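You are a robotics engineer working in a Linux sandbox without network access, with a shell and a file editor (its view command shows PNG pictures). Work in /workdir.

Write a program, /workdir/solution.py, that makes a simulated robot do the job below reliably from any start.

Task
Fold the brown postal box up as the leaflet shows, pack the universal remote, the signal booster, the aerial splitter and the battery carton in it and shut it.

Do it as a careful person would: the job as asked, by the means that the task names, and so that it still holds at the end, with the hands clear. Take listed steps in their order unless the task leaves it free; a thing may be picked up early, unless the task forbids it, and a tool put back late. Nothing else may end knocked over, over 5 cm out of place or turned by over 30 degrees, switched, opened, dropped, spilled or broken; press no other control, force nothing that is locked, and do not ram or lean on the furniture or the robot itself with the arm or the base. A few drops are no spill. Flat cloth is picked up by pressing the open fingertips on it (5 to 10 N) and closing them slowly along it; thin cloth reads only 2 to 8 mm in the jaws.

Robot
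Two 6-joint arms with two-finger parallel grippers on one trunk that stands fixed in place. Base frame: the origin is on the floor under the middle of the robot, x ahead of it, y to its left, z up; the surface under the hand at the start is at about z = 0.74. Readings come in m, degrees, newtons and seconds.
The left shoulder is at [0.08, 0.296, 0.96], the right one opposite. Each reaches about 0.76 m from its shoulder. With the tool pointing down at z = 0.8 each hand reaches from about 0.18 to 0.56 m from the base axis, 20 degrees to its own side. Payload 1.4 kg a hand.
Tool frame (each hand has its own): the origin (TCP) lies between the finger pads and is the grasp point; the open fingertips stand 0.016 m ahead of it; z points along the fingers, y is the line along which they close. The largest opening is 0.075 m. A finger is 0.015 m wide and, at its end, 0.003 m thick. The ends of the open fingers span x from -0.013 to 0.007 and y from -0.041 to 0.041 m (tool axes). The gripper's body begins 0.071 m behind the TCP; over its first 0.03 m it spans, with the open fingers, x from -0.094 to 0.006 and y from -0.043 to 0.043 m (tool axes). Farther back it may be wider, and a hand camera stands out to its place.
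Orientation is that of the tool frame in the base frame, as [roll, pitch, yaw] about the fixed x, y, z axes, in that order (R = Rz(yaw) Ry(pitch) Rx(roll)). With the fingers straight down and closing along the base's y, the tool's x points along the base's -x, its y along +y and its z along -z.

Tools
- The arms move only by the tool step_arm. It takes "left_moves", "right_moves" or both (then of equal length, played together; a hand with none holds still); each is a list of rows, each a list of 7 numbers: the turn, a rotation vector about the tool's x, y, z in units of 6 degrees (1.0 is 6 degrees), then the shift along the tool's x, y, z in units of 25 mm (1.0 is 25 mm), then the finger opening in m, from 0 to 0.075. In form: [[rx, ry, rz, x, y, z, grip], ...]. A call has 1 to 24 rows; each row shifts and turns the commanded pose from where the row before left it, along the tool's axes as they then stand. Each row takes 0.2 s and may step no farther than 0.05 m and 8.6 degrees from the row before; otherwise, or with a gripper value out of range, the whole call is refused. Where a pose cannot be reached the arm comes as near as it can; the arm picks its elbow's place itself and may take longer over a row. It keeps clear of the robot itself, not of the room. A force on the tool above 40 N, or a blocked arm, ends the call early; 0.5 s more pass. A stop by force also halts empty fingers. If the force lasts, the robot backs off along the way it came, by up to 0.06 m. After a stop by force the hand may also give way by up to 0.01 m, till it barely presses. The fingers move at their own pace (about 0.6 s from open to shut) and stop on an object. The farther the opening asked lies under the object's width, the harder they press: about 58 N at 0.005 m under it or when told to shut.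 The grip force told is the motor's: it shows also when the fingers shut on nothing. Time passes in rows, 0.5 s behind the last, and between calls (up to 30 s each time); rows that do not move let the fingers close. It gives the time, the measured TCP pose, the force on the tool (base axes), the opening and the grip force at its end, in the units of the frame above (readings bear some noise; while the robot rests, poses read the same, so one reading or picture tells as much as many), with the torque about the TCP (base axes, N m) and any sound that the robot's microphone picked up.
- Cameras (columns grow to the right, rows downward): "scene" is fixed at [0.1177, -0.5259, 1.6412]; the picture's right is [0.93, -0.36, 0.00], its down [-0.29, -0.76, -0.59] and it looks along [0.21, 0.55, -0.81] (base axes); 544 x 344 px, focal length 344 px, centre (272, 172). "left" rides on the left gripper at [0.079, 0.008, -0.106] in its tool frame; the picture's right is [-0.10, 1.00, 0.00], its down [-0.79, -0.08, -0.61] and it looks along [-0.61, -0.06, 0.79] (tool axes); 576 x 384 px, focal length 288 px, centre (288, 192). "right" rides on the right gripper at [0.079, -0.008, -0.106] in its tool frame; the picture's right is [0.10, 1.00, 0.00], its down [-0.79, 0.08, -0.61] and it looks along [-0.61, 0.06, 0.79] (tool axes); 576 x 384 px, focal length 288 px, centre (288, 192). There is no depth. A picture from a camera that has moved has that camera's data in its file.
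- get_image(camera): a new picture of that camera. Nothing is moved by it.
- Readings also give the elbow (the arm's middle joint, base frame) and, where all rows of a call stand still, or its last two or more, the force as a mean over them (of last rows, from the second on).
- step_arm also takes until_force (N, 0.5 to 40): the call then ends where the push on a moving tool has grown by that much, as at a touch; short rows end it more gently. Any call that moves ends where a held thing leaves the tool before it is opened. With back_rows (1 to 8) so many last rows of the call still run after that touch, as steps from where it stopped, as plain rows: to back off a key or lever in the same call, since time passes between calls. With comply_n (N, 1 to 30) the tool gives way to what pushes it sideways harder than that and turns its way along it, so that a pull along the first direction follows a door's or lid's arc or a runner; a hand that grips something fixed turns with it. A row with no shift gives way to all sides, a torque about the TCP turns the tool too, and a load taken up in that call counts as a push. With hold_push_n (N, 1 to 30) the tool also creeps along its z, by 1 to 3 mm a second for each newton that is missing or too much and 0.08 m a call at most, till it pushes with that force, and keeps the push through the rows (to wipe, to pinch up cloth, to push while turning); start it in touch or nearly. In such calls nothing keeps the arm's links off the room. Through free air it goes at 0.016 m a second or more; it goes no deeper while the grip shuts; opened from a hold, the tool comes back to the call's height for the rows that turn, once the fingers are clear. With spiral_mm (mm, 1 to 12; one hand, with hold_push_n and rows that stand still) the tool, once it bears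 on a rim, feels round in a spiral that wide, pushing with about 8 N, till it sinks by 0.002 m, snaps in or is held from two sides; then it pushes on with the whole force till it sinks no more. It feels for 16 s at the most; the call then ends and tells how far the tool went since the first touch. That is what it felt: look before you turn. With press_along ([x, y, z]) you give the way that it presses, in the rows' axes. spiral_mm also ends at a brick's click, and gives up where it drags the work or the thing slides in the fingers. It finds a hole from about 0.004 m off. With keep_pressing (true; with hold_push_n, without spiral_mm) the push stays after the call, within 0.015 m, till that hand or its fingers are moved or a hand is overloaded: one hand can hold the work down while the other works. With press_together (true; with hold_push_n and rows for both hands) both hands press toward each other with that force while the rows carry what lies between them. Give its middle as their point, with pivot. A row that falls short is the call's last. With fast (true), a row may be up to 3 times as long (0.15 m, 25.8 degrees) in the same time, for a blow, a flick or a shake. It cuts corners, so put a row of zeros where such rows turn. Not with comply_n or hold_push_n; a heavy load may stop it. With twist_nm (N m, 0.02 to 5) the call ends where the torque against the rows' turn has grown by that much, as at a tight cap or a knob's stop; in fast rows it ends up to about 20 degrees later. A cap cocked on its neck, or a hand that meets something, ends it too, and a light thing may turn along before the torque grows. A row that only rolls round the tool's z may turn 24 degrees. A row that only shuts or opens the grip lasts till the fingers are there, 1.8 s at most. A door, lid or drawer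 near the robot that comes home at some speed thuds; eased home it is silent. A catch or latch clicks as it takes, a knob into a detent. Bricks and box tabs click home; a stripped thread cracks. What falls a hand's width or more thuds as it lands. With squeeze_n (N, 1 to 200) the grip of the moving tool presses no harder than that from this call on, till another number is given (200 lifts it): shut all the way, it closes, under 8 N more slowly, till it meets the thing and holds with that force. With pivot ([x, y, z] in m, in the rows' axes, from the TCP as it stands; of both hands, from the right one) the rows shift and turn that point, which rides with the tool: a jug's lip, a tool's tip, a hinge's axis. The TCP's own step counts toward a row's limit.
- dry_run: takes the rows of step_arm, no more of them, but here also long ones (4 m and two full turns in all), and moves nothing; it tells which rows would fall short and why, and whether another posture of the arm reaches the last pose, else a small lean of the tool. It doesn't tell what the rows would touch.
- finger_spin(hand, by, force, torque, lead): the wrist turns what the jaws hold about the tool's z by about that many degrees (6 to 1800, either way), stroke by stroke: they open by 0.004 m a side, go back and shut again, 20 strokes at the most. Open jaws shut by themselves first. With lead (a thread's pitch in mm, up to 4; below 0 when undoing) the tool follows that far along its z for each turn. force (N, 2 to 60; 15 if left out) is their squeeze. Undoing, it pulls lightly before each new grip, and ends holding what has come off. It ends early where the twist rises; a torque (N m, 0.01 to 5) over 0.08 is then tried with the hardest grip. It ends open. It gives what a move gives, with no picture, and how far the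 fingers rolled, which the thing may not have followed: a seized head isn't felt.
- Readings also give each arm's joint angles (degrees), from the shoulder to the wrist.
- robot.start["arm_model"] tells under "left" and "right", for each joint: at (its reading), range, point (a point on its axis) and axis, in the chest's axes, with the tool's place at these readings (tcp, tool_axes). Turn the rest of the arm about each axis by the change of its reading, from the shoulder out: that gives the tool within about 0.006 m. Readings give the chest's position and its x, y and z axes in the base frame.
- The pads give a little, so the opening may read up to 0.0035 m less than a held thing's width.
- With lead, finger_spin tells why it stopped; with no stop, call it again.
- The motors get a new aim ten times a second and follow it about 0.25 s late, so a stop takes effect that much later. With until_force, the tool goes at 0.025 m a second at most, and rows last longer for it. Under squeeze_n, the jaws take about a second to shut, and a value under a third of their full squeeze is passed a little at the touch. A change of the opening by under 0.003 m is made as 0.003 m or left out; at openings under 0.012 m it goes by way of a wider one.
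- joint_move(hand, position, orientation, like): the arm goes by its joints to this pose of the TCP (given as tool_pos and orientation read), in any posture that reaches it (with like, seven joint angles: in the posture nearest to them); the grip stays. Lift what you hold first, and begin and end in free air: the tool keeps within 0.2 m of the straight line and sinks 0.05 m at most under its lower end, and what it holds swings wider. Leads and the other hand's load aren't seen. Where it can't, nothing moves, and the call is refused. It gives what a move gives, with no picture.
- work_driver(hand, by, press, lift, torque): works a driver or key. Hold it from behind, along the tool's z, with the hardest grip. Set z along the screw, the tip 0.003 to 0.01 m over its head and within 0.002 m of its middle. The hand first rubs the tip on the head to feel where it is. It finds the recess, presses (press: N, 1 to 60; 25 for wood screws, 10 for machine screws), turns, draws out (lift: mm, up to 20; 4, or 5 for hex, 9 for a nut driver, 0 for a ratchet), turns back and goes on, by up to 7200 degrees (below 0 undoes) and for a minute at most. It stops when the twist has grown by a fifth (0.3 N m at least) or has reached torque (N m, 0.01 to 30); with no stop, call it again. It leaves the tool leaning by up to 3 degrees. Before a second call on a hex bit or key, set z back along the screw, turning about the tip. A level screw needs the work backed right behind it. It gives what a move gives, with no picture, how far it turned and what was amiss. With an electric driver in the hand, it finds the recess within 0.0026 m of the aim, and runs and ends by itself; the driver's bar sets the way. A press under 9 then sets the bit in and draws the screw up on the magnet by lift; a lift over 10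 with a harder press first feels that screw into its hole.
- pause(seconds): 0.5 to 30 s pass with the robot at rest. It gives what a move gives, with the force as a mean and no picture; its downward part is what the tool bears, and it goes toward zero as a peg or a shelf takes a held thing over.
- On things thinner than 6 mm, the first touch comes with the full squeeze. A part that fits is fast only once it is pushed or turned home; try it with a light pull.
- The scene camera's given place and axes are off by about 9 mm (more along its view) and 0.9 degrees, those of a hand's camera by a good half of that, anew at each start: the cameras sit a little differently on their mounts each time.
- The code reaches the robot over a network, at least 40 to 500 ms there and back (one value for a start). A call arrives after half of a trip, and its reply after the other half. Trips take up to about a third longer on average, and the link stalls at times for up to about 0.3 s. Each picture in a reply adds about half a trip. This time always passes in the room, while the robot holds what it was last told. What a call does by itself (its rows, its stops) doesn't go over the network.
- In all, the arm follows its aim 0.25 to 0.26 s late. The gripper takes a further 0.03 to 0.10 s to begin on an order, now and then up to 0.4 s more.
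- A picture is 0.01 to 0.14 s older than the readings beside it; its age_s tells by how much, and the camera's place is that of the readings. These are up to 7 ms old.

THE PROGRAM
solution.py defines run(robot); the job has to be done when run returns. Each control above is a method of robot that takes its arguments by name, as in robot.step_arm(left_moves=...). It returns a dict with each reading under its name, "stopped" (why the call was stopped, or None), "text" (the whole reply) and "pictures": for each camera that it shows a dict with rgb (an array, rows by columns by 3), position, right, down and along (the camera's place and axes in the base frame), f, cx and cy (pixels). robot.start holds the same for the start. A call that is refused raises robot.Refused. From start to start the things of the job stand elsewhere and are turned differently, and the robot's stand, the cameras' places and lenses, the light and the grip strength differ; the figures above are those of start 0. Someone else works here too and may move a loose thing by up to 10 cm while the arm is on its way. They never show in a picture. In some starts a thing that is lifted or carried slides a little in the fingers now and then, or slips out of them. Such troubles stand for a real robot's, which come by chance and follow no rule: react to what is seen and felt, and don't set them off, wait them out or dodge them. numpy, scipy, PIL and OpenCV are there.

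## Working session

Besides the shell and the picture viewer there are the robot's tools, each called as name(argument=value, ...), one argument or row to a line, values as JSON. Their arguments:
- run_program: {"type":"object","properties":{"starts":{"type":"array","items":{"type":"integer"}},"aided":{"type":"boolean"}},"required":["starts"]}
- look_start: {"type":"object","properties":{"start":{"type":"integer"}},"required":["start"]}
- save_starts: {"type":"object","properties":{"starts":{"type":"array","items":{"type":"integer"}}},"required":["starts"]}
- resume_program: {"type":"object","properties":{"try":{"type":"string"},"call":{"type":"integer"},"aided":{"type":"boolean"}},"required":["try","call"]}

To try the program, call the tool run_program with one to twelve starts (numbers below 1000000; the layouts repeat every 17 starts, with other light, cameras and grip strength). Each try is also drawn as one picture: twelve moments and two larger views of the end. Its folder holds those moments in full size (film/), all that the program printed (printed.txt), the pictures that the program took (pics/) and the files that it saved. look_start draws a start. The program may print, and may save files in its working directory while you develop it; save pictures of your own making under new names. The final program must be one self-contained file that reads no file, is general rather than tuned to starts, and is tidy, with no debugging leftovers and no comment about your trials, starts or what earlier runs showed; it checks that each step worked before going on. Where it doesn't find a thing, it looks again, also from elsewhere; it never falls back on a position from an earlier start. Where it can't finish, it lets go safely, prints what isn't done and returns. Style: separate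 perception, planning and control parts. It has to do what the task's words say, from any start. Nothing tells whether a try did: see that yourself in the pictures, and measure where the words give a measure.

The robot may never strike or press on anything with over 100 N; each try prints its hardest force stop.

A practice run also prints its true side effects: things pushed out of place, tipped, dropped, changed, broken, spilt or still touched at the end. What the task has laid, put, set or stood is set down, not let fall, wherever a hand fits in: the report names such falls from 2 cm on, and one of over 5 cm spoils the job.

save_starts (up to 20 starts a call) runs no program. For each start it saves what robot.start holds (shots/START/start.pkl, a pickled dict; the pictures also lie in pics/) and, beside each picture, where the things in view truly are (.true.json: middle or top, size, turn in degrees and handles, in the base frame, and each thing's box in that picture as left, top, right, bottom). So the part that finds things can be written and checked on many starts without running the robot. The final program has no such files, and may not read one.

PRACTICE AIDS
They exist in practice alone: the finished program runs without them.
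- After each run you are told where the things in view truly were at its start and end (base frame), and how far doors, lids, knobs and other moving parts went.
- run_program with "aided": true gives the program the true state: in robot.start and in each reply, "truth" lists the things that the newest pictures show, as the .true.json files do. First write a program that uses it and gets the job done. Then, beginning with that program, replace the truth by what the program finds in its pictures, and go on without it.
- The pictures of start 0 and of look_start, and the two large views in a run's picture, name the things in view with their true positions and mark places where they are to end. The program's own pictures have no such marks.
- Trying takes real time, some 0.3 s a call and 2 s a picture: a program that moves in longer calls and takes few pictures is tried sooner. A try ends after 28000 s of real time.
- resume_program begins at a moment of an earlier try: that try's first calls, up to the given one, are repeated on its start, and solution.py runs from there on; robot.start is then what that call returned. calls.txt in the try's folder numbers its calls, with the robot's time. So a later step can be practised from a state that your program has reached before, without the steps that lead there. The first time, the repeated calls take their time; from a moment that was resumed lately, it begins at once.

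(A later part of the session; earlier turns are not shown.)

resume_program(
  try="132_start251",
  call=128,
)

```text
start 251: the program ran to its end; ended at 292 s after 32 calls; force stops 1, the hardest at 40 N; side effects: none; picture: runs/138_start251/film.png
truly, at the start (base frame, m): brown postal box middle [0.487, 0.007, 0.741], turned -171.0 degrees; universal remote middle [0.593, 0.29, 0.749], turned 134.0 degrees; brown postal box inside top [0.487, 0.005, 0.743], turned -171.0 degrees; signal booster middle [0.435, -0.37, 0.751], turned -108.0 degrees; aerial splitter middle [0.392, -0.464, 0.748], turned 79.0 degrees; battery carton middle [0.455, 0.29, 0.748], turned -10.0 degrees; brown postal box right front ear middle [0.346, 0.094, 0.741], turned to -0.0 degrees (shut 90.0, open 0.0); brown postal box right lid wing middle [0.404, -0.219, 0.741], turned to 0.0 degrees (shut 90.0, open 0.0); brown postal box right back ear middle [0.378, -0.117, 0.741], turned to 0.0 degrees (shut 90.0, open 0.0); brown postal box right side middle [0.362, -0.012, 0.741], turned to 0.0 degrees (shut 90.0, open 0.0); brown postal box front wall middle [0.471, 0.112, 0.741], turned to -0.0 degrees (shut 90.0, open 0.0); brown postal box wall top middle [0.467, 0.139, 0.741], turned to -0.0 degrees (shut 90.0, open 0.0); brown postal box inner wall middle [0.463, 0.166, 0.741], turned to -0.0 degrees (shut 90.0, open 0.0); brown postal box lid middle [0.518, -0.198, 0.741], turned to 0.0 degrees (shut 90.0, open 0.0); brown postal box back wall middle [0.503, -0.098, 0.741], turned to -0.0 degrees (shut 90.0, open 0.0); brown postal box lid flap middle [0.532, -0.294, 0.741], turned to 0.0 degrees (shut 90.0, open 0.0)
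truly, at the end (base frame, m): brown postal box middle [0.344, 0.095, 0.741], turned -177.0 degrees; universal remote middle [0.534, 0.389, 0.749], turned 92.0 degrees; brown postal box inside top [0.344, 0.093, 0.743], turned -177.0 degrees; battery carton middle [0.391, 0.343, 0.748], turned 0.0 degrees; brown postal box left side middle [0.47, 0.101, 0.747], turned to 12.4 degrees (shut 90.0, open 0.0); brown postal box left front ear middle [0.464, 0.209, 0.747], turned to -0.0 degrees (shut 90.0, open 0.0); brown postal box lid middle [0.355, -0.112, 0.742], turned to -0.0 degrees (shut 90.0, open 0.0); brown postal box back wall middle [0.35, -0.012, 0.742], turned to 0.0 degrees (shut 90.0, open 0.0); brown postal box front wall middle [0.338, 0.201, 0.742], turned to 0.1 degrees (shut 90.0, open 0.0); brown postal box left back ear middle [0.475, -0.004, 0.747], turned to 0.1 degrees (shut 90.0, open 0.0); brown postal box wall top middle [0.337, 0.229, 0.742], turned to -0.0 degrees (shut 90.0, open 0.0); brown postal box right lid wing middle [0.24, -0.122, 0.742], turned to 0.1 degrees (shut 90.0, open 0.0); brown postal box right back ear middle [0.224, -0.018, 0.742], turned to 0.1 degrees (shut 90.0, open 0.0); brown postal box inner wall middle [0.336, 0.256, 0.742], turned to -0.0 degrees (shut 90.0, open 0.0); brown postal box left lid wing middle [0.471, -0.109, 0.742], turned to 0.1 degrees (shut 90.0, open 0.0); brown postal box lid flap middle [0.36, -0.209, 0.742], turned to 0.3 degrees (shut 90.0, open 0.0)
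truly, parts that move: brown postal box right front ear turns from 90 (shut) to 0 (open) degrees: -0 at the start, -0 to -0 on the way, -0 at the end; brown postal box right lid wing turns from 90 (shut) to 0 (open) degrees: 0 at the start, 0 to 0.1 on the way, 0.1 at the end; brown postal box right back ear turns from 90 (shut) to 0 (open) degrees: 0 at the start, 0 to 0.1 on the way, 0.1 at the end; brown postal box right side turns from 90 (shut) to 0 (open) degrees: 0 at the start, 0 to 0 on the way, 0 at the end; brown postal box front wall turns from 90 (shut) to 0 (open) degrees: -0 at the start, -0 to 0.1 on the way, 0.1 at the end; brown postal box wall top turns from 90 (shut) to 0 (open) degrees: -0 at the start, -0 to -0 on the way, -0 at the end; brown postal box inner wall turns from 90 (shut) to 0 (open) degrees: -0 at the start, -0 to -0 on the way, -0 at the end; brown postal box lid turns from 90 (shut) to 0 (open) degrees: 0 at the start, 0 to 0 on the way, -0 at the end
26 10 gap 14.0 mm 3.1 deg [ 0.8 -1.7 10.3]
26 16 gap 23.3 mm 5.1 deg [-2.8  0.4 18.6]
26 20 gap 29.1 mm 6.4 deg [-0.3 -0.2 22.5]
26 23 gap 32.9 mm 7.5 deg [-1.8 -0.3 24.5]
26 25 gap 34.6 mm 8.0 deg [-1.1  0.  26.2]
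26 27 gap 37.1 mm 8.6 deg [ 0.5 -0.2 26.8]
26 29 gap 39.5 mm 9.0 deg [-0.7 -0.7 27.4]
26 31 gap 41.2 mm 9.5 deg [-2.  -0.5 27.2]
26 33 gap 43.4 mm 10.3 deg [ 0.9 -0.8 26.9]
26 35 gap 46.2 mm 10.7 deg [-0.3  1.1 30.3]
26 37 gap 48.9 mm 11.4 deg [-1.6  1.5 33.7]
free gap 3.8 mm 0.8 deg
45 10 gap 22.0 mm 4.9 deg [-0.9 -0.2  9.1]
45 16 gap 35.0 mm 8.0 deg [-0.6 -0.7 17.4]
45 20 gap 43.1 mm 9.9 deg [-2.1 -0.4 21.7]
45 23 gap 49.6 mm 11.4 deg [-1.9  0.1 23.8]
45 25 gap 52.4 mm 12.3 deg [-2.6  1.2 24.8]
45 27 gap 56.1 mm 13.4 deg [-0.4 -0.7 26. ]
45 29 gap 60.1 mm 14.3 deg [ 1.5 -1.  25. ]
45 31 gap 64.5 mm 15.2 deg [ 1.4 -0.4 24.2]
45 33 gap 67.6 mm 16.1 deg [ 1.5 -0.2 26.2]
45 35 gap 72.1 mm 17.1 deg [ 5.1 -0.8 25.3]
stopped in row 2 (left hand): the force on the tool passed its limit at 40 N (the readings are from after the stop); the commanded pose is now the measured one
free gap 11.6 mm 2.1 deg
```

```bash
cd /workdir; ls; cat solution.py | head -30; ls backup; wc -l src/*
```

```text
backup
build.py
dev
pics
runs
shots
solution.py
src
start0
tmp
import sys; sys.path.insert(0,'/workdir/dev')
from wrap import *
def run(robot):
    w=adopt(robot,'133_start251',2,128); arm=w.front_hand
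    for tilt,x in ((26,-75),(45,-75)):
        R=tool(-EY,-EX,tilt)
        def at(z,f): return w.aim(vec(x,-20,z),R,pad(R,-EX,.07),.07,vec(z=-f))
        w.travel({arm:at(40,0)},rest=2); w.anchor(arm); w.move({arm:at(3,0)},step=.01)
        for f in (10,16,20,23,25,27,29,31,33,35,37):
            try: w.move({arm:at(3,f)},step=.004)
            except Trouble as t: print(t); break
            d,a=gap(arm.commanded,arm.read); print(tilt,f,'gap %.1f mm %.1f deg'%(d/MM,a),arm.force)
            if arm.force[2]<f/2: break
        w.move({arm:at(40,0)},step=.01,rest=2); d,a=gap(arm.commanded,arm.read); print('free gap %.1f mm %.1f deg'%(d/MM,a))
solution_089.py
solution_107.py
solution_119.py
solution_131.py
src_047
src_048
src_054
src_062
src_067
src_068
src_081
src_082
src_085
src_088
src_089
src_107
src_119
src_130
src_131
      0 src/__pycache__
    237 src/control.py
    676 src/folding.py
     96 src/geometry.py
    185 src/handling.py
    104 src/job.py
    146 src/models.py
    467 src/perception.py
    279 src/planning.py
    146 src/surveying.py
   2336 totalwc: src/__pycache__: Is a directory
```

```bash
cd /workdir; cat src/control.py
```

```text
from perception import *

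# ======================================================================================================================
# Control
# ======================================================================================================================


class Trouble(Exception):
    """A step has not worked out."""


class Aim:
    """A wanted tool pose in the base frame, with the opening and the force that a point of the tool is to exert."""

    def __init__(self, T, grip=None, force=(0, 0, 0), point=TIP):
        self.T, self.grip, self.force, self.point = T, grip, np.array(force, float), point


class Arm:
    """One arm's readings, its calibration, and the pose that it was last told."""

    def __init__(self, name, start):
        self.name = name
        self.update(start)
        self.commanded, self.grip, self.adrift = self.read, OPEN, False
        self.given_mount = self.mount = inv(self.read) @ Shot(name, start['pictures'][name]).camera
        self.offsets, self.gains, self.hidden = np.zeros(6), np.ones(3), None
        self.shift, self.twist = vec(), np.eye(3)

    def update(self, reading):
        own = {key[len(self.name) + 1:]: value for key, value in reading.items() if key.startswith(self.name)}
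        self.read = pose(own['tool_pos'], Rotation.from_euler('xyz', own['orientation'], degrees=True).as_matrix())
        self.joints = inverse(self.name, self.read)
        if self.joints is None:
            self.joints = np.delete(own['joint angles'], 2)
        self.opening, self.force = own['opening'], np.array(own.get('mean force', own['wrist_force']))

    def modelled(self, joints):
        return forward(self.name, joints + self.offsets + sag(self.name, joints))

    def pose(self):
        """Where the tool truly is: by the calibration, and by what the last look has added to it."""
        T = self.modelled(self.joints)
        return pose(T[:3, 3] + self.shift, self.twist @ T[:3, :3])

    def command(self, aim):
        """The pose to command so that the soft joints put the tool at the aim and exert its force there."""
        T = pose(aim.T[:3, 3] - self.shift, self.twist.T @ aim.T[:3, :3])
        q = inverse(self.name, T)
        if q is None:
            raise Trouble(f'the {self.name} arm cannot reach {T[:3, 3].round(2)}')
        torque = jacobian(self.name, q).T @ np.r_[aim.force, np.cross(T[:3, :3] @ aim.point, aim.force)]
        q = q - self.offsets - sag(self.name, q) + np.degrees(torque / JOINT_STIFFNESS)
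        return forward(self.name, np.clip(q, JOINT_LIMITS[:, 0] + 1.5, JOINT_LIMITS[:, 1] - 1.5))

    def within_reach(self, T):
        """The pose, moved toward the shoulder if the arm would have to stretch out for it."""
        out = unit((T[:3, 3] - shoulder(self.name)) * [1, 1, 0])
        for nearer in (shifted(T, -back * out) for back in np.arange(0, 0.15, 0.01)):
            q = inverse(self.name, nearer)
            if q is not None and q[2] > JOINT_LIMITS[2, 0] + 12:
                return nearer
        return T

    def track(self, aims, step, by_joints):
        """The rows' poses and openings that lead through the aims."""
        rows, last, grip = [], self.commanded, self.grip
        for aim in aims if isinstance(aims, list) else [aims]:
            T, before, grip = self.command(aim), grip, grip if aim.grip is None else aim.grip
            a, b = inverse(self.name, last), inverse(self.name, T)
            if b is None:
                raise Trouble(f'the {self.name} arm cannot reach {T[:3, 3].round(2)}')
            for count in range(1, 200):
                shares = np.arange(count + 1) / count
                way = [forward(self.name, a + t * (b - a)) if by_joints and a is not None else blend(last, T, t)
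                       for t in shares]
                if all(distance <= step and angle <= 8 for distance, angle in map(gap, way, way[1:])):
                    break
            rows += [(P, before + t * (grip - before) if grip else 0) for P, t in zip(way[1:], shares[1:])]
            last = T
        return rows

    def row(self, T, grip):
        """The step_arm row toward a pose."""
        distance, angle = gap(self.commanded, T)
        T = blend(self.commanded, T, 1 / max(1, distance / 0.049, angle / 8.5))
        D = inv(self.commanded) @ T
        self.commanded, self.grip = T, float(np.clip(grip, 0, OPEN))
        return [*(log_rot(D[:3, :3]) / 6).tolist(), *(D[:3, 3] / 0.025).tolist(), self.grip]


class Rig:
    """The robot: moves both arms and takes pictures."""

    def __init__(self, robot):
        self.robot = robot
        self.arms = {name: Arm(name, robot.start) for name in SIDE}
        self.clicks, self.carrying, self.grasp = 0, None, None

    def other(self, arm):
        return self.arms['left' if arm.name == 'right' else 'right']

    def note(self, reading):
        self.clicks += reading['text'].count('click')
        for arm in self.arms.values():
            arm.update(reading)
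        return reading

    def play(self, tracks, **options):
        """Plays {arm: [(pose, opening), ...]}, a row for each."""
        count = max(len(track) for track in tracks.values())
        tracks = {arm: track + track[-1:] * (count - len(track)) for arm, track in tracks.items()}
        done = 0
        while done < count:
            rows = {arm.name + '_moves': [arm.row(*row) for row in track[done:done + 24]]
                    for arm, track in tracks.items()}
            reading = self.note(self.robot.step_arm(**rows, **options))
            short = re.search(r'(left|right) hand out of reach.*?row (\d+).*?short by ([\d.]+) m and ([\d.]+)',
                              reading['text'])
            if reading['stopped']:
                for arm in self.arms.values():      # a stop leaves both arms where they are, so both are led on again
                    tracks.setdefault(arm, [(arm.commanded, arm.grip)] * count)
                    arm.commanded, arm.adrift = arm.read, True
                if 'held thing' not in reading['stopped']:
                    raise Trouble(reading['stopped'])
                if self.carrying:
                    raise Trouble(f'the {self.carrying} slipped out of the fingers')
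                row = re.search(r'row (\d+)', reading['stopped'])
                done = min(done + max(1, int(row.group(1)) - 1 if row else 1), count - 1)
            elif short:
                done += int(short.group(2))
                for arm, track in tracks.items():
                    arm.commanded, arm.adrift = track[done - 1][0], True
                if float(short.group(3)) > 0.006 or float(short.group(4)) > 3:
                    self.arms[short.group(1)].commanded = self.arms[short.group(1)].read
                    raise Trouble(f'the {short.group(1)} arm cannot take a pose')
            else:
                done += 24

    def anchor(self, arm):
        """After a stop the rows go on from a pose that is only roughly known; a move by the joints sets it anew."""
        T = arm.commanded
        angles = Rotation.from_matrix(T[:3, :3]).as_euler('xyz', degrees=True)
        try:
            self.note(self.robot.joint_move(hand=arm.name, position=T[:3, 3].tolist(), orientation=angles.tolist(),
                                            like=np.insert(arm.joints, 2, 0).tolist()))
            arm.adrift = False
        except self.robot.Refused:
            pass

    def move(self, plans, step=0.03, rest=0, by_joints=False, **options):
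        """Leads each arm through its aims, at most `step` a row, and stays for `rest` rows."""
        tracks = {arm: arm.track(aims, step, by_joints) for arm, aims in plans.items()}
        self.play({arm: rows + rows[-1:] * rest for arm, rows in tracks.items()}, **options)

    def travel(self, plans, rest=0):
        """A longer move through free air."""
        for arm in plans:
            arm.shift, arm.twist = vec(), np.eye(3)
        self.move(plans, step=0.045, rest=rest, by_joints=True)
        for arm in plans:
            if arm.adrift:
                self.anchor(arm)

    def withdraw(self):
        """Loosens the jaws and draws each hand back along its fingers; a shut one holds the work down till last."""
        self.play({arm: [(arm.commanded, arm.opening + 0.012 * (arm.opening > 0.001))] * 3
                   for arm in self.arms.values()})
        for arm in sorted(self.arms.values(), key=lambda arm: -arm.opening):
            T = arm.pose()
            if T[2, 3] < TABLE + 0.19:
                back = arm.within_reach(T @ pose(vec(z=-0.06), np.eye(3)))
                self.move({arm: [Aim(T), Aim(back)]}, step=0.012, squeeze_n=200)

    def shoot(self, arm):
        shot = Shot(arm.name, self.robot.get_image(camera=arm.name)['pictures'][arm.name], arm.given_mount)
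        if shot.joints is None:
            shot.joints = arm.joints
        arm.joints = shot.joints
        return self.located(shot)

    def located(self, shot):
        """The shot with its camera's pose and colours by the calibration."""
        arm = self.arms[shot.name]
        shot.camera, shot.gains = arm.modelled(shot.joints) @ arm.mount, arm.gains
        if arm.hidden is not None:
            shot.hidden = arm.hidden if arm.opening > OPEN - 0.004 else filled_in(arm.hidden)
        return shot


class Workplace(Rig):
    """The robot with what it knows of the table, the box and the things."""

    def __init__(self, robot):
        super().__init__(robot)
        self.box = self.front_hand = self.lid_hand = self.far_place = self.near_place = None
        self.edge = self.table = self.leaflet = None
        self.folds, self.doubts = dict(FLAT), dict(FLAT)
        self.places, self.packed = {}, []

    def expect(self, angles, doubt):
        self.folds.update(angles)
        self.doubts.update(dict.fromkeys(angles, doubt))

    @property
    def headroom(self):
        """The height over the table at which the fingertips, or what they carry, pass over the card."""
        tops = [(PANELS[name][3] @ T[2, :2]).max() + T[2, 3] for name, T in panel_poses(self.folds).items()]
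        return np.clip(max(tops) + 0.025, 0.035, 0.12)

    def raised(self, T, height=0.11):
        """The tool pose, lifted to that height or to where the hand passes over the card."""
        return shifted(T, vec(z=max(0, TABLE + max(height, self.headroom + 0.02) - T[2, 3])))

    def rise(self, *arms, height=0.11):
        self.move({arm: Aim(arm.within_reach(self.raised(arm.pose(), height))) for arm in arms})

    def aim(self, place, R, point=TIP, grip=None, force=(0, 0, 0)):
        """Puts a point of the tool at a place of the box frame (mm), with the tool's axes R in that frame."""
        handed = np.array([1, np.linalg.det(self.box).round(), 1])
        return Aim(self.box @ pose(np.asarray(place) * MM - R @ point, R * handed), grip, self.box[:3, :3] @ force,
                   point * handed)

    def look(self, arm, guesses=({},), slide=(0.003, 1.0), leeway=0.6):
        """Brings the box's place, its folds and the arm's pose up to date by a picture from that hand."""
        shot, reaches = self.shoot(arm), (36, 28, 20, 10, 5, 3) if slide[0] > 0.005 else (20, 10, 5, 3)
        fit = max((OutlineFit(shot, shot.camera, self.box, {**self.folds, **guess}, self.doubts, slide, (0.0015, 0.4),
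                              reaches) for guess in guesses), key=lambda fit: fit.merit)
        self.fit = fit
        if fit.against > max(15, leeway * fit.support):
            raise Trouble('the box is not where, or not as, it was last seen')
        if fit.support >= 12:
            seen, modelled = fit.camera @ inv(arm.mount), shot.camera @ inv(arm.mount)
            arm.shift, arm.twist = seen[:3, 3] - modelled[:3, 3], seen[:3, :3] @ modelled[:3, :3].T
            self.box, self.folds, shot.camera = fit.box, fit.folds, fit.camera
            self.doubts = {name: doubt and max(doubt, 1.5) for name, doubt in fit.doubts.items()}
        return shot
```

```bash
cd /workdir; cp solution.py tmp/stub_138.py; cp backup/solution_131.py solution.py; cat src/folding.py
```

```text
from handling import *

# ======================================================================================================================
# Steps: folding the box
# ======================================================================================================================


class Hold:
    """A shut hand that presses the box down at a spot while the other one works."""

    def __init__(self, w, arm, spot, tilt=32, push=20):
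        self.w, self.arm, self.spot, self.push = w, arm, spot, push
        self.R = tool(EX, EY if arm is w.front_hand else -EY, tilt)

    def at(self, height, push=0.0):
        return self.w.aim(self.spot + vec(z=height), self.R, grip=0, force=vec(z=-push))

    def press(self):
        self.w.move({self.arm: self.at(12)})
        self.w.move({self.arm: [self.at(3), self.at(3, self.push)]}, step=0.006)

    def ease(self):
        self.w.move({self.arm: [self.at(3), self.at(12)]}, step=0.01)

    def __enter__(self):
        self.w.travel({self.arm: self.at(75)})
        self.press()
        return self

    def __exit__(self, trouble, *_):
        if trouble is None:
            self.ease()
            back = -0.04 * self.at(0).T[:3, 2] * [1, 1, 0]
            self.w.move({self.arm: [self.at(70), Aim(shifted(self.at(100).T, back))]})


def slide_box(w, goal, push=10):
    """Slides the box over the table under one fingertip of each hand."""
    spots = {w.front_hand: (vec(22, -32, 3), tool(EX, EY, 25)), w.lid_hand: (vec(20, 190, 3), tool(EX, -EY, 20))}
    if w.packed:
        spots = {w.front_hand: (vec(20, 105, 3), tool(EX, EY, 22)), w.lid_hand: (vec(20, 245, 3), tool(EX, -EY, 22))}

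    def aims(frame, height=0, force=0.0, ahead=None):
        result = {}
        for arm, (spot, R) in spots.items():
            place = apply(frame, (spot + vec(z=height)) * MM)
            drag = 0 if ahead is None else 0.6 * unit(apply(ahead, spot * MM) - place + 1e-9)
            result[arm] = w.aim(apply(inv(w.box), place) / MM, w.box[:3, :3].T @ goal[:3, :3] @ R, grip=0)
            result[arm].force = force * (drag - EZ)
        return result

    def through(*stages):
        return {arm: [stage[arm] for stage in stages] for arm in spots}

    w.rise(*spots)
    w.travel(aims(w.box, 75), rest=2)
    w.look(w.lid_hand)
    start, (distance, angle) = w.box, gap(w.box, goal)
    shares = np.linspace(0, 1, int(max(distance / 0.012, angle / 3)) + 2)[1:]
    w.move(aims(start, 9))
    w.move(through(aims(start), aims(start, force=push)), step=0.006)
    way = [aims(blend(start, goal, t), 0, push, blend(start, goal, t + 0.01)) for t in shares]
    w.move(through(*way), step=0.015, rest=2)
    w.move(through(aims(goal, force=push), aims(goal), aims(goal, 9)), step=0.01)
    w.move(aims(goal, 140), rest=2)
    w.box = goal
    try:
        w.look(w.lid_hand, slide=(0.01, 2.5))
    except Trouble:
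        find_box_again(w)


def bring_box(w, goal):
    """Slides the box to a place. The fingertips slip on it, so they are led a little beyond."""
    middle, lost = vec(20, 80) * MM, vec()
    for slid in range(6):
        distance, angle = gap(w.box, goal)
        if max(distance / 0.016, angle / 5) < (1.8 if w.packed else 0.75 if slid else 1):
            return
        centre, way = apply(goal, middle), unit(apply(goal, middle) - apply(w.box, middle) + 1e-9)
        turn = rot(EZ, np.clip(0.45 * wrap(heading(goal[:, 1]) - heading(w.box[:, 1])), -10, 10))
        target = pose(centre - turn @ centre + way * np.clip(0.55 * lost @ way, 0, 0.012), turn) @ goal
        slide_box(w, target)
        lost = apply(target, middle) - apply(w.box, middle)
    if gap(w.box, goal)[0] > 0.03 or gap(w.box, goal)[1] > 8:
        raise Trouble('the box does not slide to its place')


def lift_edge(w, arm, name, edge, inward, along, top=24):
    """Gives a flat panel a first bend: one finger pins the card down, the other pinches its edge and rolls it up."""
    def at(roll, opening, grip, force, z=3, inset=72):
        R = tool(along, -inward, roll)
        return w.aim(edge + inward * (inset - outward) + vec(z=z), R, pad(R, -inward, (opening + 3) * MM), grip * MM,
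                     vec(z=-force))

    pinching = ((-3.4, 73, 72), (-2.8, 71, 69), (-2.2, 70, 66), (-1.6, 70, 63), (-1, 70, 60), (0, 70, 57), (2, 70, 0),
                (5, 69, 0))
    for dip, outward in ((0.8, 0), (2, 0), (0.8, 2.5), (0, 2.5)):      # the outer finger must land beside the edge
        w.travel({arm: at(-3, 75, 75, 0, 75, 74)})
        for z in (16, 10):
            w.move({arm: at(-3, 75, 75, 0, z, 74)}, rest=2)
            w.look(arm)
        w.move({arm: [at(-3, 75, 75, 0, inset=74), at(-4 - dip, 75, 75, 20, inset=74)]}, step=0.004)
        push = 29 + np.clip(21 - arm.force[2], -9, 5)
        w.move({arm: at(-4 - dip, 75, 75, push, inset=74)}, step=0.004)
        w.move({arm: [at(roll - dip, opening, grip, push) for roll, opening, grip in pinching]}, squeeze_n=15)
        span = np.clip(arm.opening / MM, 55, 69)
        w.move({arm: [at(roll, span - roll ** 2 / 150, 0, push, inset=72 - (69 - span) / 2)
                      for roll in np.linspace(7, top, int(top / 4))]})
        slipped = arm.opening < 0.05
        w.move({arm: [at(top, 70, 75, push / 2, 3, 70), at(top, 75, 75, 0, 3, 70), at(top - 5, 75, 75, 0, 12, 68),
                      at(20, 75, 75, 0, 22, 70), at(28, 75, 75, 0, 20, 100)]}, rest=2, squeeze_n=200)
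        w.expect({name: 0}, 5)
        w.look(arm, [{name: angle} for angle in (0, 12, 26)], slide=(0.008, 2.0) if slipped else (0.002, 0.7))
        if w.folds[name] > (9 if slipped else 6):
            return
    raise Trouble(f'the edge of the {name} does not come up')


class Panel:
    """A side, a wing or the flap: a panel that is raised by a finger's pad and bent well past its angle."""

    def __init__(self, w, name, arm, hinge, inward, depth, along):
        self.w, self.name, self.arm = w, name, arm
        self.hinge, self.inward, self.depth, self.along = hinge, inward, depth, along
        self.R = tool(along, inward, 8) if name == 'flap' else tool(along, 8 * inward - 15 * along, 17)
        self.point = pad(self.R, inward)

    def start(self):
        """The first bend, unless the panel has it already."""
        edge = self.hinge - self.inward * self.depth - self.along * (0 if self.name == 'flap' else 7)
        if self.w.folds[self.name] <= 6:
            lift_edge(self.w, self.arm, self.name, edge, self.inward, self.along)
        else:
            self.w.travel({self.arm: self.beside(self.w.folds[self.name], -60, 9)})

    def beside(self, angle, overlap, back=0.0, push=0.0):
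        """The pad on the panel's edge, its end reaching `overlap` below it."""
        c, s = cos_sin(angle)
        out, up = self.depth * c + 1.5 * s + back, 1.5 + max(self.depth * s - overlap, 0.5)
        place = self.hinge - self.inward * out + vec(z=up)
        return self.w.aim(place, self.R, self.point, OPEN, self.inward * push)

    def on(self, angle, push=0.0, back=0.0):
        """The finger on the panel's outer face."""
        spot = (self.hinge - self.inward * (self.depth - 11))[:2]
        place, normal = against(self.name, {**self.w.folds, self.name: angle}, spot, self.R, self.point)
        return self.w.aim(place - back * normal, self.R, self.point, OPEN, normal * push)

    def ready(self):
        if self.w.folds[self.name] < 45:
            self.w.move({self.arm: self.beside(self.w.folds[self.name], -15, 9)})

    def bend(self, angle, push, rest):
        """Raises the panel, bends it to that angle for `rest` rows and lets it spring back."""
        w, arm, start = self.w, self.arm, self.w.folds[self.name]
        if start < 70:
            w.move({arm: [self.beside(start, -15, 9), self.beside(start, 0, 9)]}, rest=2)
            w.look(arm)
            start = w.folds[self.name]
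            overlap = min(14, self.depth * cos_sin(start)[1] - 1)
            w.move({arm: self.beside(start, overlap + 2, 7)}, rest=2)
            way = [self.beside(start, overlap + 2, 2), self.beside(start, overlap, 0, 4)]
            way += [self.beside(a, np.interp(a, [start, start + 40], [overlap, 14]), 0, 4)
                    for a in np.arange(start + 7, 80, 9)]
        else:
            w.move({arm: self.beside(start - 10, -20, 10)})
            way = [self.beside(start - 10, 14, 10)]
        pushes = (4, 6, push) if start < 70 else (0, 2, push)      # a crease that has been bent before is softer
        way += [self.on(a, np.interp(a, [90, 135, max(angle, 136)], pushes)) for a in np.linspace(90, angle, 8)]
        w.move({arm: way}, step=0.012, rest=rest)
        w.move({arm: [self.on(angle - 10, 0, 3), self.beside(max(angle - 50, 78), -12, 2)]}, step=0.01)
        w.move({arm: self.beside(90, -45)})

    def measure(self, expected):
        """The panel's angle, from where its top edge stands out against the table."""
        w, above = self.w, self.hinge + self.inward * 45 + self.along * 10 + vec(z=100)
        w.travel({self.arm: w.aim(above, tool(self.along), grip=OPEN)}, rest=2)
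        w.expect({self.name: expected}, 8)
        w.look(self.arm, [{self.name: angle} for angle in (expected, 60, 30, 8)], slide=(0.002, 0.7))
        return w.folds[self.name]


def raise_side(w, s):
    side = Panel(w, named('side', s), w.front_hand, vec(s * 101.5, -25), vec(-s), 49.3, -EY)
    w.travel({w.lid_hand: w.aim(vec(20, 150, 110), tool(EX, -EY, 32), grip=0)})
    side.start()
    side.ready()
    with Hold(w, w.lid_hand, vec(10, 55)):
        for angle, push, rest in ((156, 20, 14), (160, 25, 20), (163, 28, 24)):
            side.bend(angle, push, rest)
            w.expect({named('front ear', s): -33, named('back ear', s): -33}, 8)
            if side.measure(87) > 82:
                return
    raise Trouble(f'the {side.name} does not stay up')


def ear_name(s, end):
    return named('front ear' if end < 0 else 'back ear', s)


def fold_ear(w, s, end, top=160):
    """Sweeps an ear round into the box with the outer finger's pad; the inner finger passes wide of its end."""
    name, side = ear_name(s, end), named('side', s)
    arm, spot = (w.front_hand, vec(20, 60)) if end < 0 else (w.lid_hand, vec(22, -32))

    def at(angle, up=0.0, push=0.0):
        lean = np.interp(angle, [50, 150], [5, -14])
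        lean += np.interp(angle, [30, 70, 110, 150], [0, 1, 1, 0]) * (90 - w.folds[side])
        R = rot(EY, s * lean) @ tool(end * EY, -end * EY, 38)
        opening = np.interp(angle, [-30, 10], [0.065, 0.042])
        point = pad(R, vec(-s), opening)
        touch = (s * 116, end * np.interp(angle, [10, 60, 110, 150], [122, 117, 117, 121]))
        place, normal = against(name, {**w.folds, name: angle}, touch, R, point)
        return w.aim(place + vec(z=up), R, point, opening, normal * push)

    def measure():
        w.travel({arm: at(95, 70)}, rest=2)
        shot = w.look(arm, [{name: angle} for angle in (88, 45, 10, -33)])
        w.expect({name: find_fold(shot, inv(w.box) @ shot.camera, w.folds, name, np.arange(-44, 125, 3))}, 3)

    def sweep():
        first = max(w.folds[name] - 25, -55)
        angles = np.r_[np.arange(first + 15, 100, 14), np.linspace(100, top, 6)]
        w.travel({arm: at(first, 60)}, rest=2)
        w.look(arm)
        way = [at(first)] + [at(a, push=np.interp(a, [-40, 0, 160], [0, 1.5, 3])) for a in angles]
        w.move({arm: way}, step=0.015, rest=3)
        w.move({arm: [at(top - back, up) for back, up in ((15, 5), (35, 12), (55, 25), (65, 70))]}, step=0.02)
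        w.expect({side: w.folds[side] - 4, name: 10}, 5)

    w.rise(arm)
    w.travel({arm: w.aim(vec(0, end * 170, 120), tool(end * EY, -end * EY, 20))})
    with Hold(w, w.other(arm), spot):
        if w.folds[name] > 0:
            measure()
        for _ in range(3):
            if w.folds[name] <= 72:
                sweep()
                measure()
        w.rise(arm)
    if w.folds[name] <= 72:
        raise Trouble(f'the {name} does not stay in')


def square_side(w, arm, s):
    """Nudges a side, which the ears have drawn outward, upright again."""
    R = tool(EY, -EY, 30)

    def at(x, z, push=0.0):
        return w.aim(vec(s * x, 25, z), R, pad(R, vec(-s), 0.04), 0.04, vec(-s * push))

    w.move({arm: [at(122, 85), at(122, 33)]})
    w.move({arm: [at(108, 33), at(101, 33, 3)]}, step=0.008, rest=3)
    w.move({arm: [at(118, 33), at(118, 85)]})
    w.expect({named('side', s): 88}, 4)


def square_sides(w):
    arm = w.lid_hand
    view = w.aim(vec(0, 90, 170), tool(EY), grip=OPEN)
    w.travel({arm: view})
    with Hold(w, w.front_hand, vec(22, -30)):
        todo = (1, -1)
        for _ in range(3):
            for s in todo:
                square_side(w, arm, s)
            w.travel({arm: view}, rest=2)
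            w.look(arm)
            todo = [s for s in (1, -1) if w.folds[named('side', s)] < 84]
            if not todo:
                return
    raise Trouble('the sides lean outward')


FRONT_STATES = [dict(front=front, rim=rim, inner=inner) for front, rim, inner in (
    (0, 0, 0), (0, 5, 9), (25, 8, 12), (45, 15, 20), (50, 40, 15), (52, 51, 64), (70, 60, 80), (89, 90, 89))]


def at_front(w, y, z, tilt, opening, force=(0, 0, 0), grip=None, x=12):
    """The front hand with the end of its inner finger at y, z."""
    R = tool(EX, EY, tilt)
    return w.aim(vec(x, y, z), R, pad(R, -EY, opening * MM), opening * MM if grip is None else grip, force)


def scoop_front(w, arm, opening):
    """Gets a fingertip under the front wall's free end and raises the wall, opening the jaws. Returns the way back."""
    def rising(angle, back=0.0, up=0.0, push=0.0):
        T = panel_poses({**w.folds, 'front': angle})['inner']
        _, y, z = apply(T, vec(0, -162 + 4 * (opening > 0), -6) * MM) / MM
        tilt, wide = np.interp(angle, [30, 90], [35, 44 if opening else 22]), np.interp(angle, [45, 88], [0, opening])
        return at_front(w, y - back, max(z, 2) + up, tilt, wide, T[:3, 2] * push)

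    start = max(w.folds['front'] - 10, 0)
    w.move({arm: [rising(start, 42, 50), rising(start, 38, 6)]}, rest=2)
    w.look(arm)
    way = [rising(start, 33), rising(start, 13)] + [rising(a, push=2.5) for a in np.linspace(start + 10, 88, 9)]
    w.move({arm: way}, step=0.015, rest=1)
    return [rising(70), rising(50), rising(32, 10), rising(32, 15, 60)]


def crease_rim(w, arm):
    """Takes the inner wall and the rim between the pads and turns them together, so that the rim's own crease gives."""
    def at(rim, back=0.0, grip=0.0):
        poses = panel_poses({**w.folds, 'front': 47, 'rim': rim})
        return w.aim(apply(poses['rim'], vec(12, -132.5 - back, 1.5) * MM) / MM, tool(EX, EY, 43 - rim), grip=grip,
                     force=-poses['front'][:3, 2] * np.interp(rim, [10, 40], [0, 3]))

    w.move({arm: at(10, 72, 0.05)}, rest=2)
    w.expect({'front': 41, 'rim': w.folds['rim'] + 2, 'inner': w.folds['inner'] + 3}, 4)
    w.look(arm)
    w.move({arm: [at(10, 10, 0.05), at(10, 0, 0.03), at(10, 0, 0.016)]}, step=0.015, rest=1)
< truncated lines 313-344 >
...32, 47, (0, 2, -2))]
    w.move({arm: way}, step=0.01, rest=1)


def tuck_front(w, arm):
    """Folds the inner wall down between the fingers."""
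    at = partial(at_front, w)
    w.move({arm: [at(-46, 50, 22, 44, (0, 0, -5)), at(-46, 40, 16, 40, (0, 0, -5))]}, step=0.004, rest=1)
    if arm.force[2] > 18:
        raise Trouble('the inner wall does not fold down')
    w.move({arm: [at(-46, 25, 8, 38, (0, 0, -4)), at(-47, 10, 0, 36, (0, 0, -2))]}, step=0.005, rest=2)
    w.move({arm: [at(-55, 10, 0, 28), at(-61, 10, 0, 22)]}, step=0.003, rest=2)


def around_wall(w, wall, z, opening, push=0.0, grip=None, x=12):
    """The front hand's fingers on both sides of the double wall, whose middle is at y = wall."""
    return at_front(w, wall + opening / 2, z, 0, opening, (0, 0, -push), grip, x)


def feel_wall(w, arm, wall):
    """Clamps the double wall for a moment and returns where its middle is."""
    w.move({arm: around_wall(w, wall, 11, 9.8, grip=0)}, step=0.003, rest=5)
    if not 0.005 < arm.opening < 0.012:
        raise Trouble('the double wall is not between the fingers')
    wall = apply(inv(w.box), apply(arm.pose(), TIP))[1] / MM
    let_go(w, arm, 0.017)
    return wall


def force_tabs(w, arm, hold, wall):
    """For stiff creases: the jaws guide the tabs over their slots, then the other hand bears on the wall's top.

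    The first press, with loose jaws, softens the crease. The guiding grip must be light, or it holds the tabs up.
    """
    around = partial(around_wall, w, wall, 14, x=-45)
    top, between = Hold(w, hold.arm, vec(70, wall - 9, 51), tilt=73, push=18), w.aim(vec(50, 0, 75), tool(EX, -EY, 50))
    w.move({arm: around(17)}, step=0.01, rest=2)
    hold.ease()
    w.move({hold.arm: [between, top.at(30)]}, rest=2)
    for guide in (None, 9, 9.5, 8.5, 9.5):
        if guide:
            w.move({arm: around(guide)}, rest=4)
        top.press()
        for opening, push in ((guide, 22), (guide, 26), (14, 29)):
            if guide and w.clicks < 2:
                w.move({arm: around(opening), hold.arm: top.at(2, push)}, step=0.005, rest=4)
        if apply(hold.arm.pose(), TIP)[2] < TABLE + 0.015:
            raise Trouble('the finger has slipped off the front wall')
        top.ease()
        if w.clicks >= 2:
            break
    w.move({hold.arm: [top.at(30), between]})
    hold.press()
    let_go(w, arm, 0.022)
    if w.clicks < 2:
        raise Trouble('the tabs of the front wall do not click home')


def lock_front(w, arm, hold):
    """Strokes the double wall's tabs down into their slots and presses them home from above."""
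    def on_top(z, push=0.0):
        return w.aim(vec(12, wall + 4.5, z), tool(unit(EX + EY)), grip=0, force=vec(z=-push))

    wall = feel_wall(w, arm, -78.3)
    around = partial(around_wall, w, wall)
    w.move({arm: around(18, 17)}, rest=1)
    w.move({arm: around(18, 9.8, grip=0)}, rest=7, squeeze_n=14)
    w.move({arm: around(9, 9.8, 20, grip=0)}, step=0.003, rest=3)
    w.move({arm: around(11, 9.8, grip=0)}, rest=1)
    let_go(w, arm, 0.022 if w.clicks >= 2 else 0.017)
    if w.clicks < 2:
        force_tabs(w, arm, hold, wall)
        w.move({arm: around(11, 22)}, step=0.015, rest=2)
        wall = feel_wall(w, arm, wall)
    w.move({arm: [around_wall(w, wall, z, 22) for z in (12, 72)]}, step=0.015, rest=2)
    w.move({arm: on_top(68)}, rest=2)
    w.move({arm: [on_top(54), on_top(52, 12), on_top(52, 30)]}, step=0.004, rest=3)
    w.move({arm: [on_top(54), on_top(72)]}, rest=1)
    w.rise(arm)


def front_is_locked(w):
    return w.clicks >= 2 and w.folds['front'] > 80 and w.folds['rim'] + w.folds['inner'] > 165


def fold_front(w):
    arm = w.front_hand
    if front_is_locked(w):
        return
    w.clicks = 0
    w.travel({w.lid_hand: w.aim(vec(20, 150, 110), tool(EX, -EY, 32), grip=0)})
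    if w.folds['front'] + w.folds['rim'] + w.folds['inner'] <= 6:
        lift_edge(w, arm, 'inner', vec(18, -185.3), EY, EX, top=33)
    w.travel({arm: at_front(w, -190, 45 + 90 * cos_sin(w.folds['front'])[1], 30, 0)})
    with Hold(w, w.lid_hand, vec(20, 15)) as hold:
        (roll_front if w.folds['rim'] + w.folds['inner'] < 80 else right_front)(w, arm)
        tuck_front(w, arm)
        lock_front(w, arm, hold)
    w.expect(dict.fromkeys(('side+', 'side-', 'front ear+', 'front ear-'), 89), 2)
    w.expect(FRONT_STATES[-1], 3)
    stand_by(w, w.lid_hand)
    look_over(w, arm, -20, FRONT_STATES[-4:])
    if not front_is_locked(w):
        raise Trouble('the tabs of the front wall are not home')


# ======================================================================================================================
# Steps: the back wall and the lid's own panels
# ======================================================================================================================

BACK_STATES = [dict(back=back, lid=lid) for back, lid in ((38, 2), (34, 24), (14, 3), (2, 1))]


def scoop(w, y, z, tilt=45):
    """The lid hand's shut fingers, pointing toward the box from behind."""
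    return w.aim(vec(0, y, z), tool(EX, -EY, tilt), grip=0)


def under_lid(w, back, lid, spot, tilt=45, push=1.0):
    """Those fingers on the outer face of the back wall, the lid or its flap, for these fold angles."""
    R, name = tool(EX, -EY, tilt), 'flap' if spot > 284 else 'lid' if spot > 131 else 'back'
    place, normal = against(name, {**w.folds, 'back': back, 'lid': lid}, (0, spot), R, TIP)
    return w.aim(place, R, grip=0, force=normal * push)


def back_is_raised(w):
    """Let go, a back wall that has stood upright springs back to a little under half of that."""
    return w.folds['back'] > 32


def lid_is_down(w):
    return w.folds['back'] + w.folds['lid'] < 22


def lift_lid(w, arm):
    """Lifts the lid by its flap and lets it down again, which leaves it far enough off the table for a finger."""
    lifting = [under_lid(w, *row) for row in ((6, 6, 305), (14, 13, 303, 48), (22, 20, 302, 52), (29, 26, 302, 55))]
    w.move({arm: scoop(w, 350, 12)}, rest=2)
    w.look(arm)
    w.move({arm: [scoop(w, 340, 6), scoop(w, 316, 7), *lifting]}, step=0.02, rest=6)
    w.move({arm: [*lifting[-2::-1], scoop(w, 305, 7)]}, step=0.025)


def push_back_wall(w, arm):
    """Runs a fingertip down the rising lid and pushes the back wall upright.

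    The hand lies flat and lifts the lid only as far as it must, or the lid's crease gives instead of the wall's.
    """
    on_lid = ((13, 7, 262), (22, 14, 262, 52), (31, 21, 258, 59), (33, 21, 205, 64), (36, 18, 155, 64, 2),
              (42, 13, 133, 64, 4))
    on_wall = ((52, 10, 122, 62, 6), (65, 10, 122, 58, 6), (78, 10, 122, 55, 7), (90, 10, 122, 55, 8))
    w.move({arm: [scoop(w, 275, 6)] + [under_lid(w, *row) for row in on_lid + on_wall]}, step=0.02, rest=8)
    w.move({arm: [under_lid(w, 65, 10, 122, 58), scoop(w, 140, 35, 62), scoop(w, 220, 70, 58), scoop(w, 300, 110)]},
           step=0.025)


def raise_back(w):
    """Creases the back wall by standing it upright, while the other hand holds the floor down."""
    arm = w.lid_hand
    if w.folds['flap'] <= 8:
        lift_edge(w, arm, 'flap', vec(15, 325), -EY, EX, top=28)
    w.travel({arm: scoop(w, 355, 50)})
    with Hold(w, w.front_hand, vec(20, 0)):
        lift_lid(w, arm)
        push_back_wall(w, arm)
    w.expect(BACK_STATES[0], 8)
    stand_by(w, arm)
    look_over(w, w.front_hand, 40, BACK_STATES)
    if not back_is_raised(w):
        raise Trouble('the back wall has not come up')


def lay_lid(w):
    """The back wall springs half open by itself. The lid is laid on the table, to have its own panels folded there."""
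    def astride_crease(tilt, up=0.0, push=0.0):
        R = tool(EX, EY, tilt)
        return w.aim(vec(40, 50, 3 + up), R, pad(R, EY), OPEN, vec(z=-push))

    arm = w.front_hand
    w.travel({arm: astride_crease(36, 70)}, rest=2)
    w.look(arm)
    w.move({arm: [astride_crease(36, 12), astride_crease(36), astride_crease(36, 0, 8)]}, step=0.012)
    w.move({arm: [astride_crease(tilt, 0, 12) for tilt in (30, 24, 18, 12)]}, rest=2)
    w.travel({w.lid_hand: scoop(w, 205, 170, 20)})
    with Hold(w, w.lid_hand, vec(15, 205), tilt=20, push=15):
        w.move({arm: astride_crease(12, 0, 12)}, rest=23)
    w.move({arm: [astride_crease(12), astride_crease(12, 15), astride_crease(20, 100)]}, step=0.02)
    stand_by(w, arm)
    w.expect(BACK_STATES[-1], 4)
    look_over(w, w.lid_hand, 150, BACK_STATES)
    if not lid_is_down(w):
        raise Trouble('the lid does not lie down')


def fold_lid_panel(w, panel, attempts, expected, least):
    if w.doubts[panel.name] and panel.measure(expected) > least:      # an earlier attempt has left it up
        return
    w.travel({w.front_hand: w.aim(vec(15, 60, 130), tool(EX, EY, 32), grip=0)})
    panel.start()
    panel.ready()
    with Hold(w, w.front_hand, vec(15, 150)):
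        for attempt in attempts:
            panel.bend(*attempt)
            if panel.measure(expected) > least:
                break
    w.expect(BACK_STATES[-1], 4)      # the lid comes up a little once it is let go
    if w.folds[panel.name] <= least:
        raise Trouble(f'the {panel.name} does not stay up')


def fold_wing(w, s):
    wing = Panel(w, named('wing', s), w.lid_hand, vec(s * 96.8, 238), vec(-s), 41.6, EY)
    fold_lid_panel(w, wing, ((165, 11, 10), (168, 14, 18), (172, 18, 24)), 95, 91)


def fold_flap(w):
    """The flap is left short of square: it then presses on the front wall from inside and keeps the lid shut."""
    flap = Panel(w, 'flap', w.lid_hand, vec(15, 283.5), -EY, 41.5, EX)
    fold_lid_panel(w, flap, ((128, 6, 6), (134, 6, 8), (142, 7, 10)), 68, 60)


# ======================================================================================================================
# Steps: shutting the lid
# ======================================================================================================================

LID_STATES = [dict(back=back, lid=lid, flap=flap) for back, lid, flap in (
    (88, 92, 88), (86, 84, 80), (80, 65, 68), (65, 50, 68), (50, 40, 68), (34, 10, 66), (15, 4, 66), (2, 1, 66))]


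def swing_lid(w, arm):
    """Swings the lid up by a wing and back, which leaves it far enough off the table for a finger to get under it."""
    def at(angle, grip, up=0):
        back = np.interp(angle, [0, 20, 50, 90], [0, 13, 32, 54])
        wing = panel_poses({**w.folds, 'back': back, 'lid': angle - back})['wing+']
        return w.aim(apply(wing, vec(116, 228, 1.5) * MM) / MM + vec(z=up), tool(EY, -EY, 34 - angle), grip=grip)

    w.travel({arm: at(0, 0.04, 50)}, rest=2)
    w.look(arm)
    w.move({arm: [at(0, 0.04), at(0, 0)]}, rest=4)
    w.move({arm: [at(a, 0) for a in np.linspace(6, 52, 8)]}, step=0.025, rest=3)
    w.move({arm: [at(a, 0) for a in np.linspace(52, 20, 5)] + [at(20, 0.04)]}, step=0.025, rest=3)
    w.move({arm: at(20, 0.04, 90)}, rest=1)
    w.expect({'back': 15, 'lid': 4}, 5)
    w.expect({'wing+': w.folds['wing+'] - 3}, 4)


def sweep_lid(w, arm):
    """Gets under the lid and sweeps it over: the back wall comes upright and the lid hangs over the box."""
    rows = [(13, 7, 262), (22, 13, 262), (32, 18, 262), (43, 24, 260), (56, 28, 255), (68, 28, 235), (78, 30, 215),
            (85, 37, 212), (88, 47, 212), (88, 58, 212)]
    way = [under_lid(w, *row) for row in rows if row[0] + row[1] > min(w.folds['back'] + w.folds['lid'] - 35, 90)]
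    w.travel({arm: scoop(w, 318, 140)}, rest=1)
    if len(way) == len(rows):
        way = [scoop(w, y, z) for y, z in ((312, 40), (305, 7), (275, 6))] + way
    w.move({arm: way}, step=0.025, rest=1)
    w.expect({'back': 89}, 2)
    w.expect({'lid': 55}, 5)


def astride(w, lid, flap, lever=28, push=(0, 0), up=0.0):
    """One finger's end on the lid and the other's on the flap, for these fold angles."""
    poses = panel_poses({**w.folds, 'back': 88.5, 'lid': lid, 'flap': flap})
    upper, lower = (apply(poses[name], vec(0, y) * MM) / MM + vec(z=up)
                    for name, y in (('lid', 263.5), ('flap', 283.5 + lever)))
    span = upper - lower
    R = tool(EX, EY, heading(span[1:]))
    return w.aim(upper - span / 2, R, grip=np.linalg.norm(span) * MM, force=(0, push[0], -push[1]))


def steady_lid(w, arm):
    """Sets one finger on the lid, which the other hand holds half shut, and the other in front of the flap."""
    w.look(arm)
    way = [astride(w, 55, 60, 38, up=25)] + [astride(w, lid, 60, 33, (0, 1)) for lid in (56, 61, 66)]
    w.move({arm: way}, step=0.01, rest=2)
    w.expect({'lid': 66}, 4)


def behind_box(w, y, z, push=0.0):
    return w.aim(vec(0, y, z), tool(EX, -EY, 22), force=vec(z=-push))


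def back_box(w, arm):
    """Stands a finger on the table behind the back wall, so that the box cannot slide away."""
    at, off_lid = partial(behind_box, w), shifted(arm.pose(), w.box[:3, :3] @ vec(0, 0.08, 0.02))
    w.move({arm: [Aim(off_lid), at(135, 70), at(116, 22)]}, rest=2)
    w.look(arm)
    w.move({arm: [at(95, 7), at(80, 5), at(80, 0), at(80, 0, 20)]}, step=0.008, rest=1)


def tuck_flap(w, arm):
    """Bends the flap in, lowers it behind the front wall, lets it go and presses the lid home."""
    at = partial(astride, w)
    bending = ((68, 0), (78, 1), (88, 2.5), (98, 4), (108, 5), (120, 6))
    lowering = ((70, 120, 28, (6, 1.5)), (74, 118, 27, (6, 1.5)), (78, 116, 25, (6, 2)), (80.5, 112, 21, (6, 3)),
                (83, 106, 16, (6, 4)))
    releasing = ((83.5, 75, 18, (2, 4)), (84, 45, 26, (0, 4)), (85, 20, 36, (0, 4)))
    w.move({arm: [at(66, flap, 28, (push, 1)) for flap, push in bending]}, step=0.006, rest=3)
    for rows in (lowering, releasing):
        w.move({arm: [at(*row) for row in rows]}, step=0.008, rest=2)
    for push in (4, 4, 8):
        w.move({arm: [at(88, 20, 38, (0, 4)), at(92, 20, 38, (0, push))]}, step=0.006, rest=4)
        if arm.pose()[2, 3] < at(92, 20, 38).T[2, 3] + 0.005:
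            break
        w.move({arm: at(82, 20, 38)}, step=0.006, rest=2)
    w.move({arm: [at(92, 20, 38, up=up) for up in (5, 30, 90)]}, step=0.015)


def shut_lid(w):
    front, back = w.front_hand, w.lid_hand
    stand_by(w, back)
    rim = Hold(w, front, vec(0, -79.5, 49), tilt=42, push=14)
    w.travel({front: rim.at(50)}, rest=2)
    w.look(front)
    rim.press()
    if w.folds['back'] + w.folds['lid'] < 12:
        swing_lid(w, back)
    sweep_lid(w, back)
    upright = tool(EX, EY, 25)
    w.move({front: [rim.at(3), w.aim(rim.spot + vec(0, -15, 12), rim.R), w.aim(vec(0, -125, 100), upright),
                    w.aim(vec(0, -110, 165), upright, grip=0.05)]}, step=0.025, rest=2)
    steady_lid(w, front)
    back_box(w, back)
    tuck_flap(w, front)
    w.move({back: [behind_box(w, y, z) for y, z in ((80, 0), (100, 12), (150, 110))]}, step=0.02)
    check_lid(w)


def check_lid(w):
    stand_by(w, *w.arms.values())
    w.expect(LID_STATES[0], 6)
    look_over(w, w.lid_hand, 40, LID_STATES)
    if w.folds['back'] < 80 or w.folds['back'] + w.folds['lid'] < 175:
        raise Trouble('the lid does not stay shut')
```

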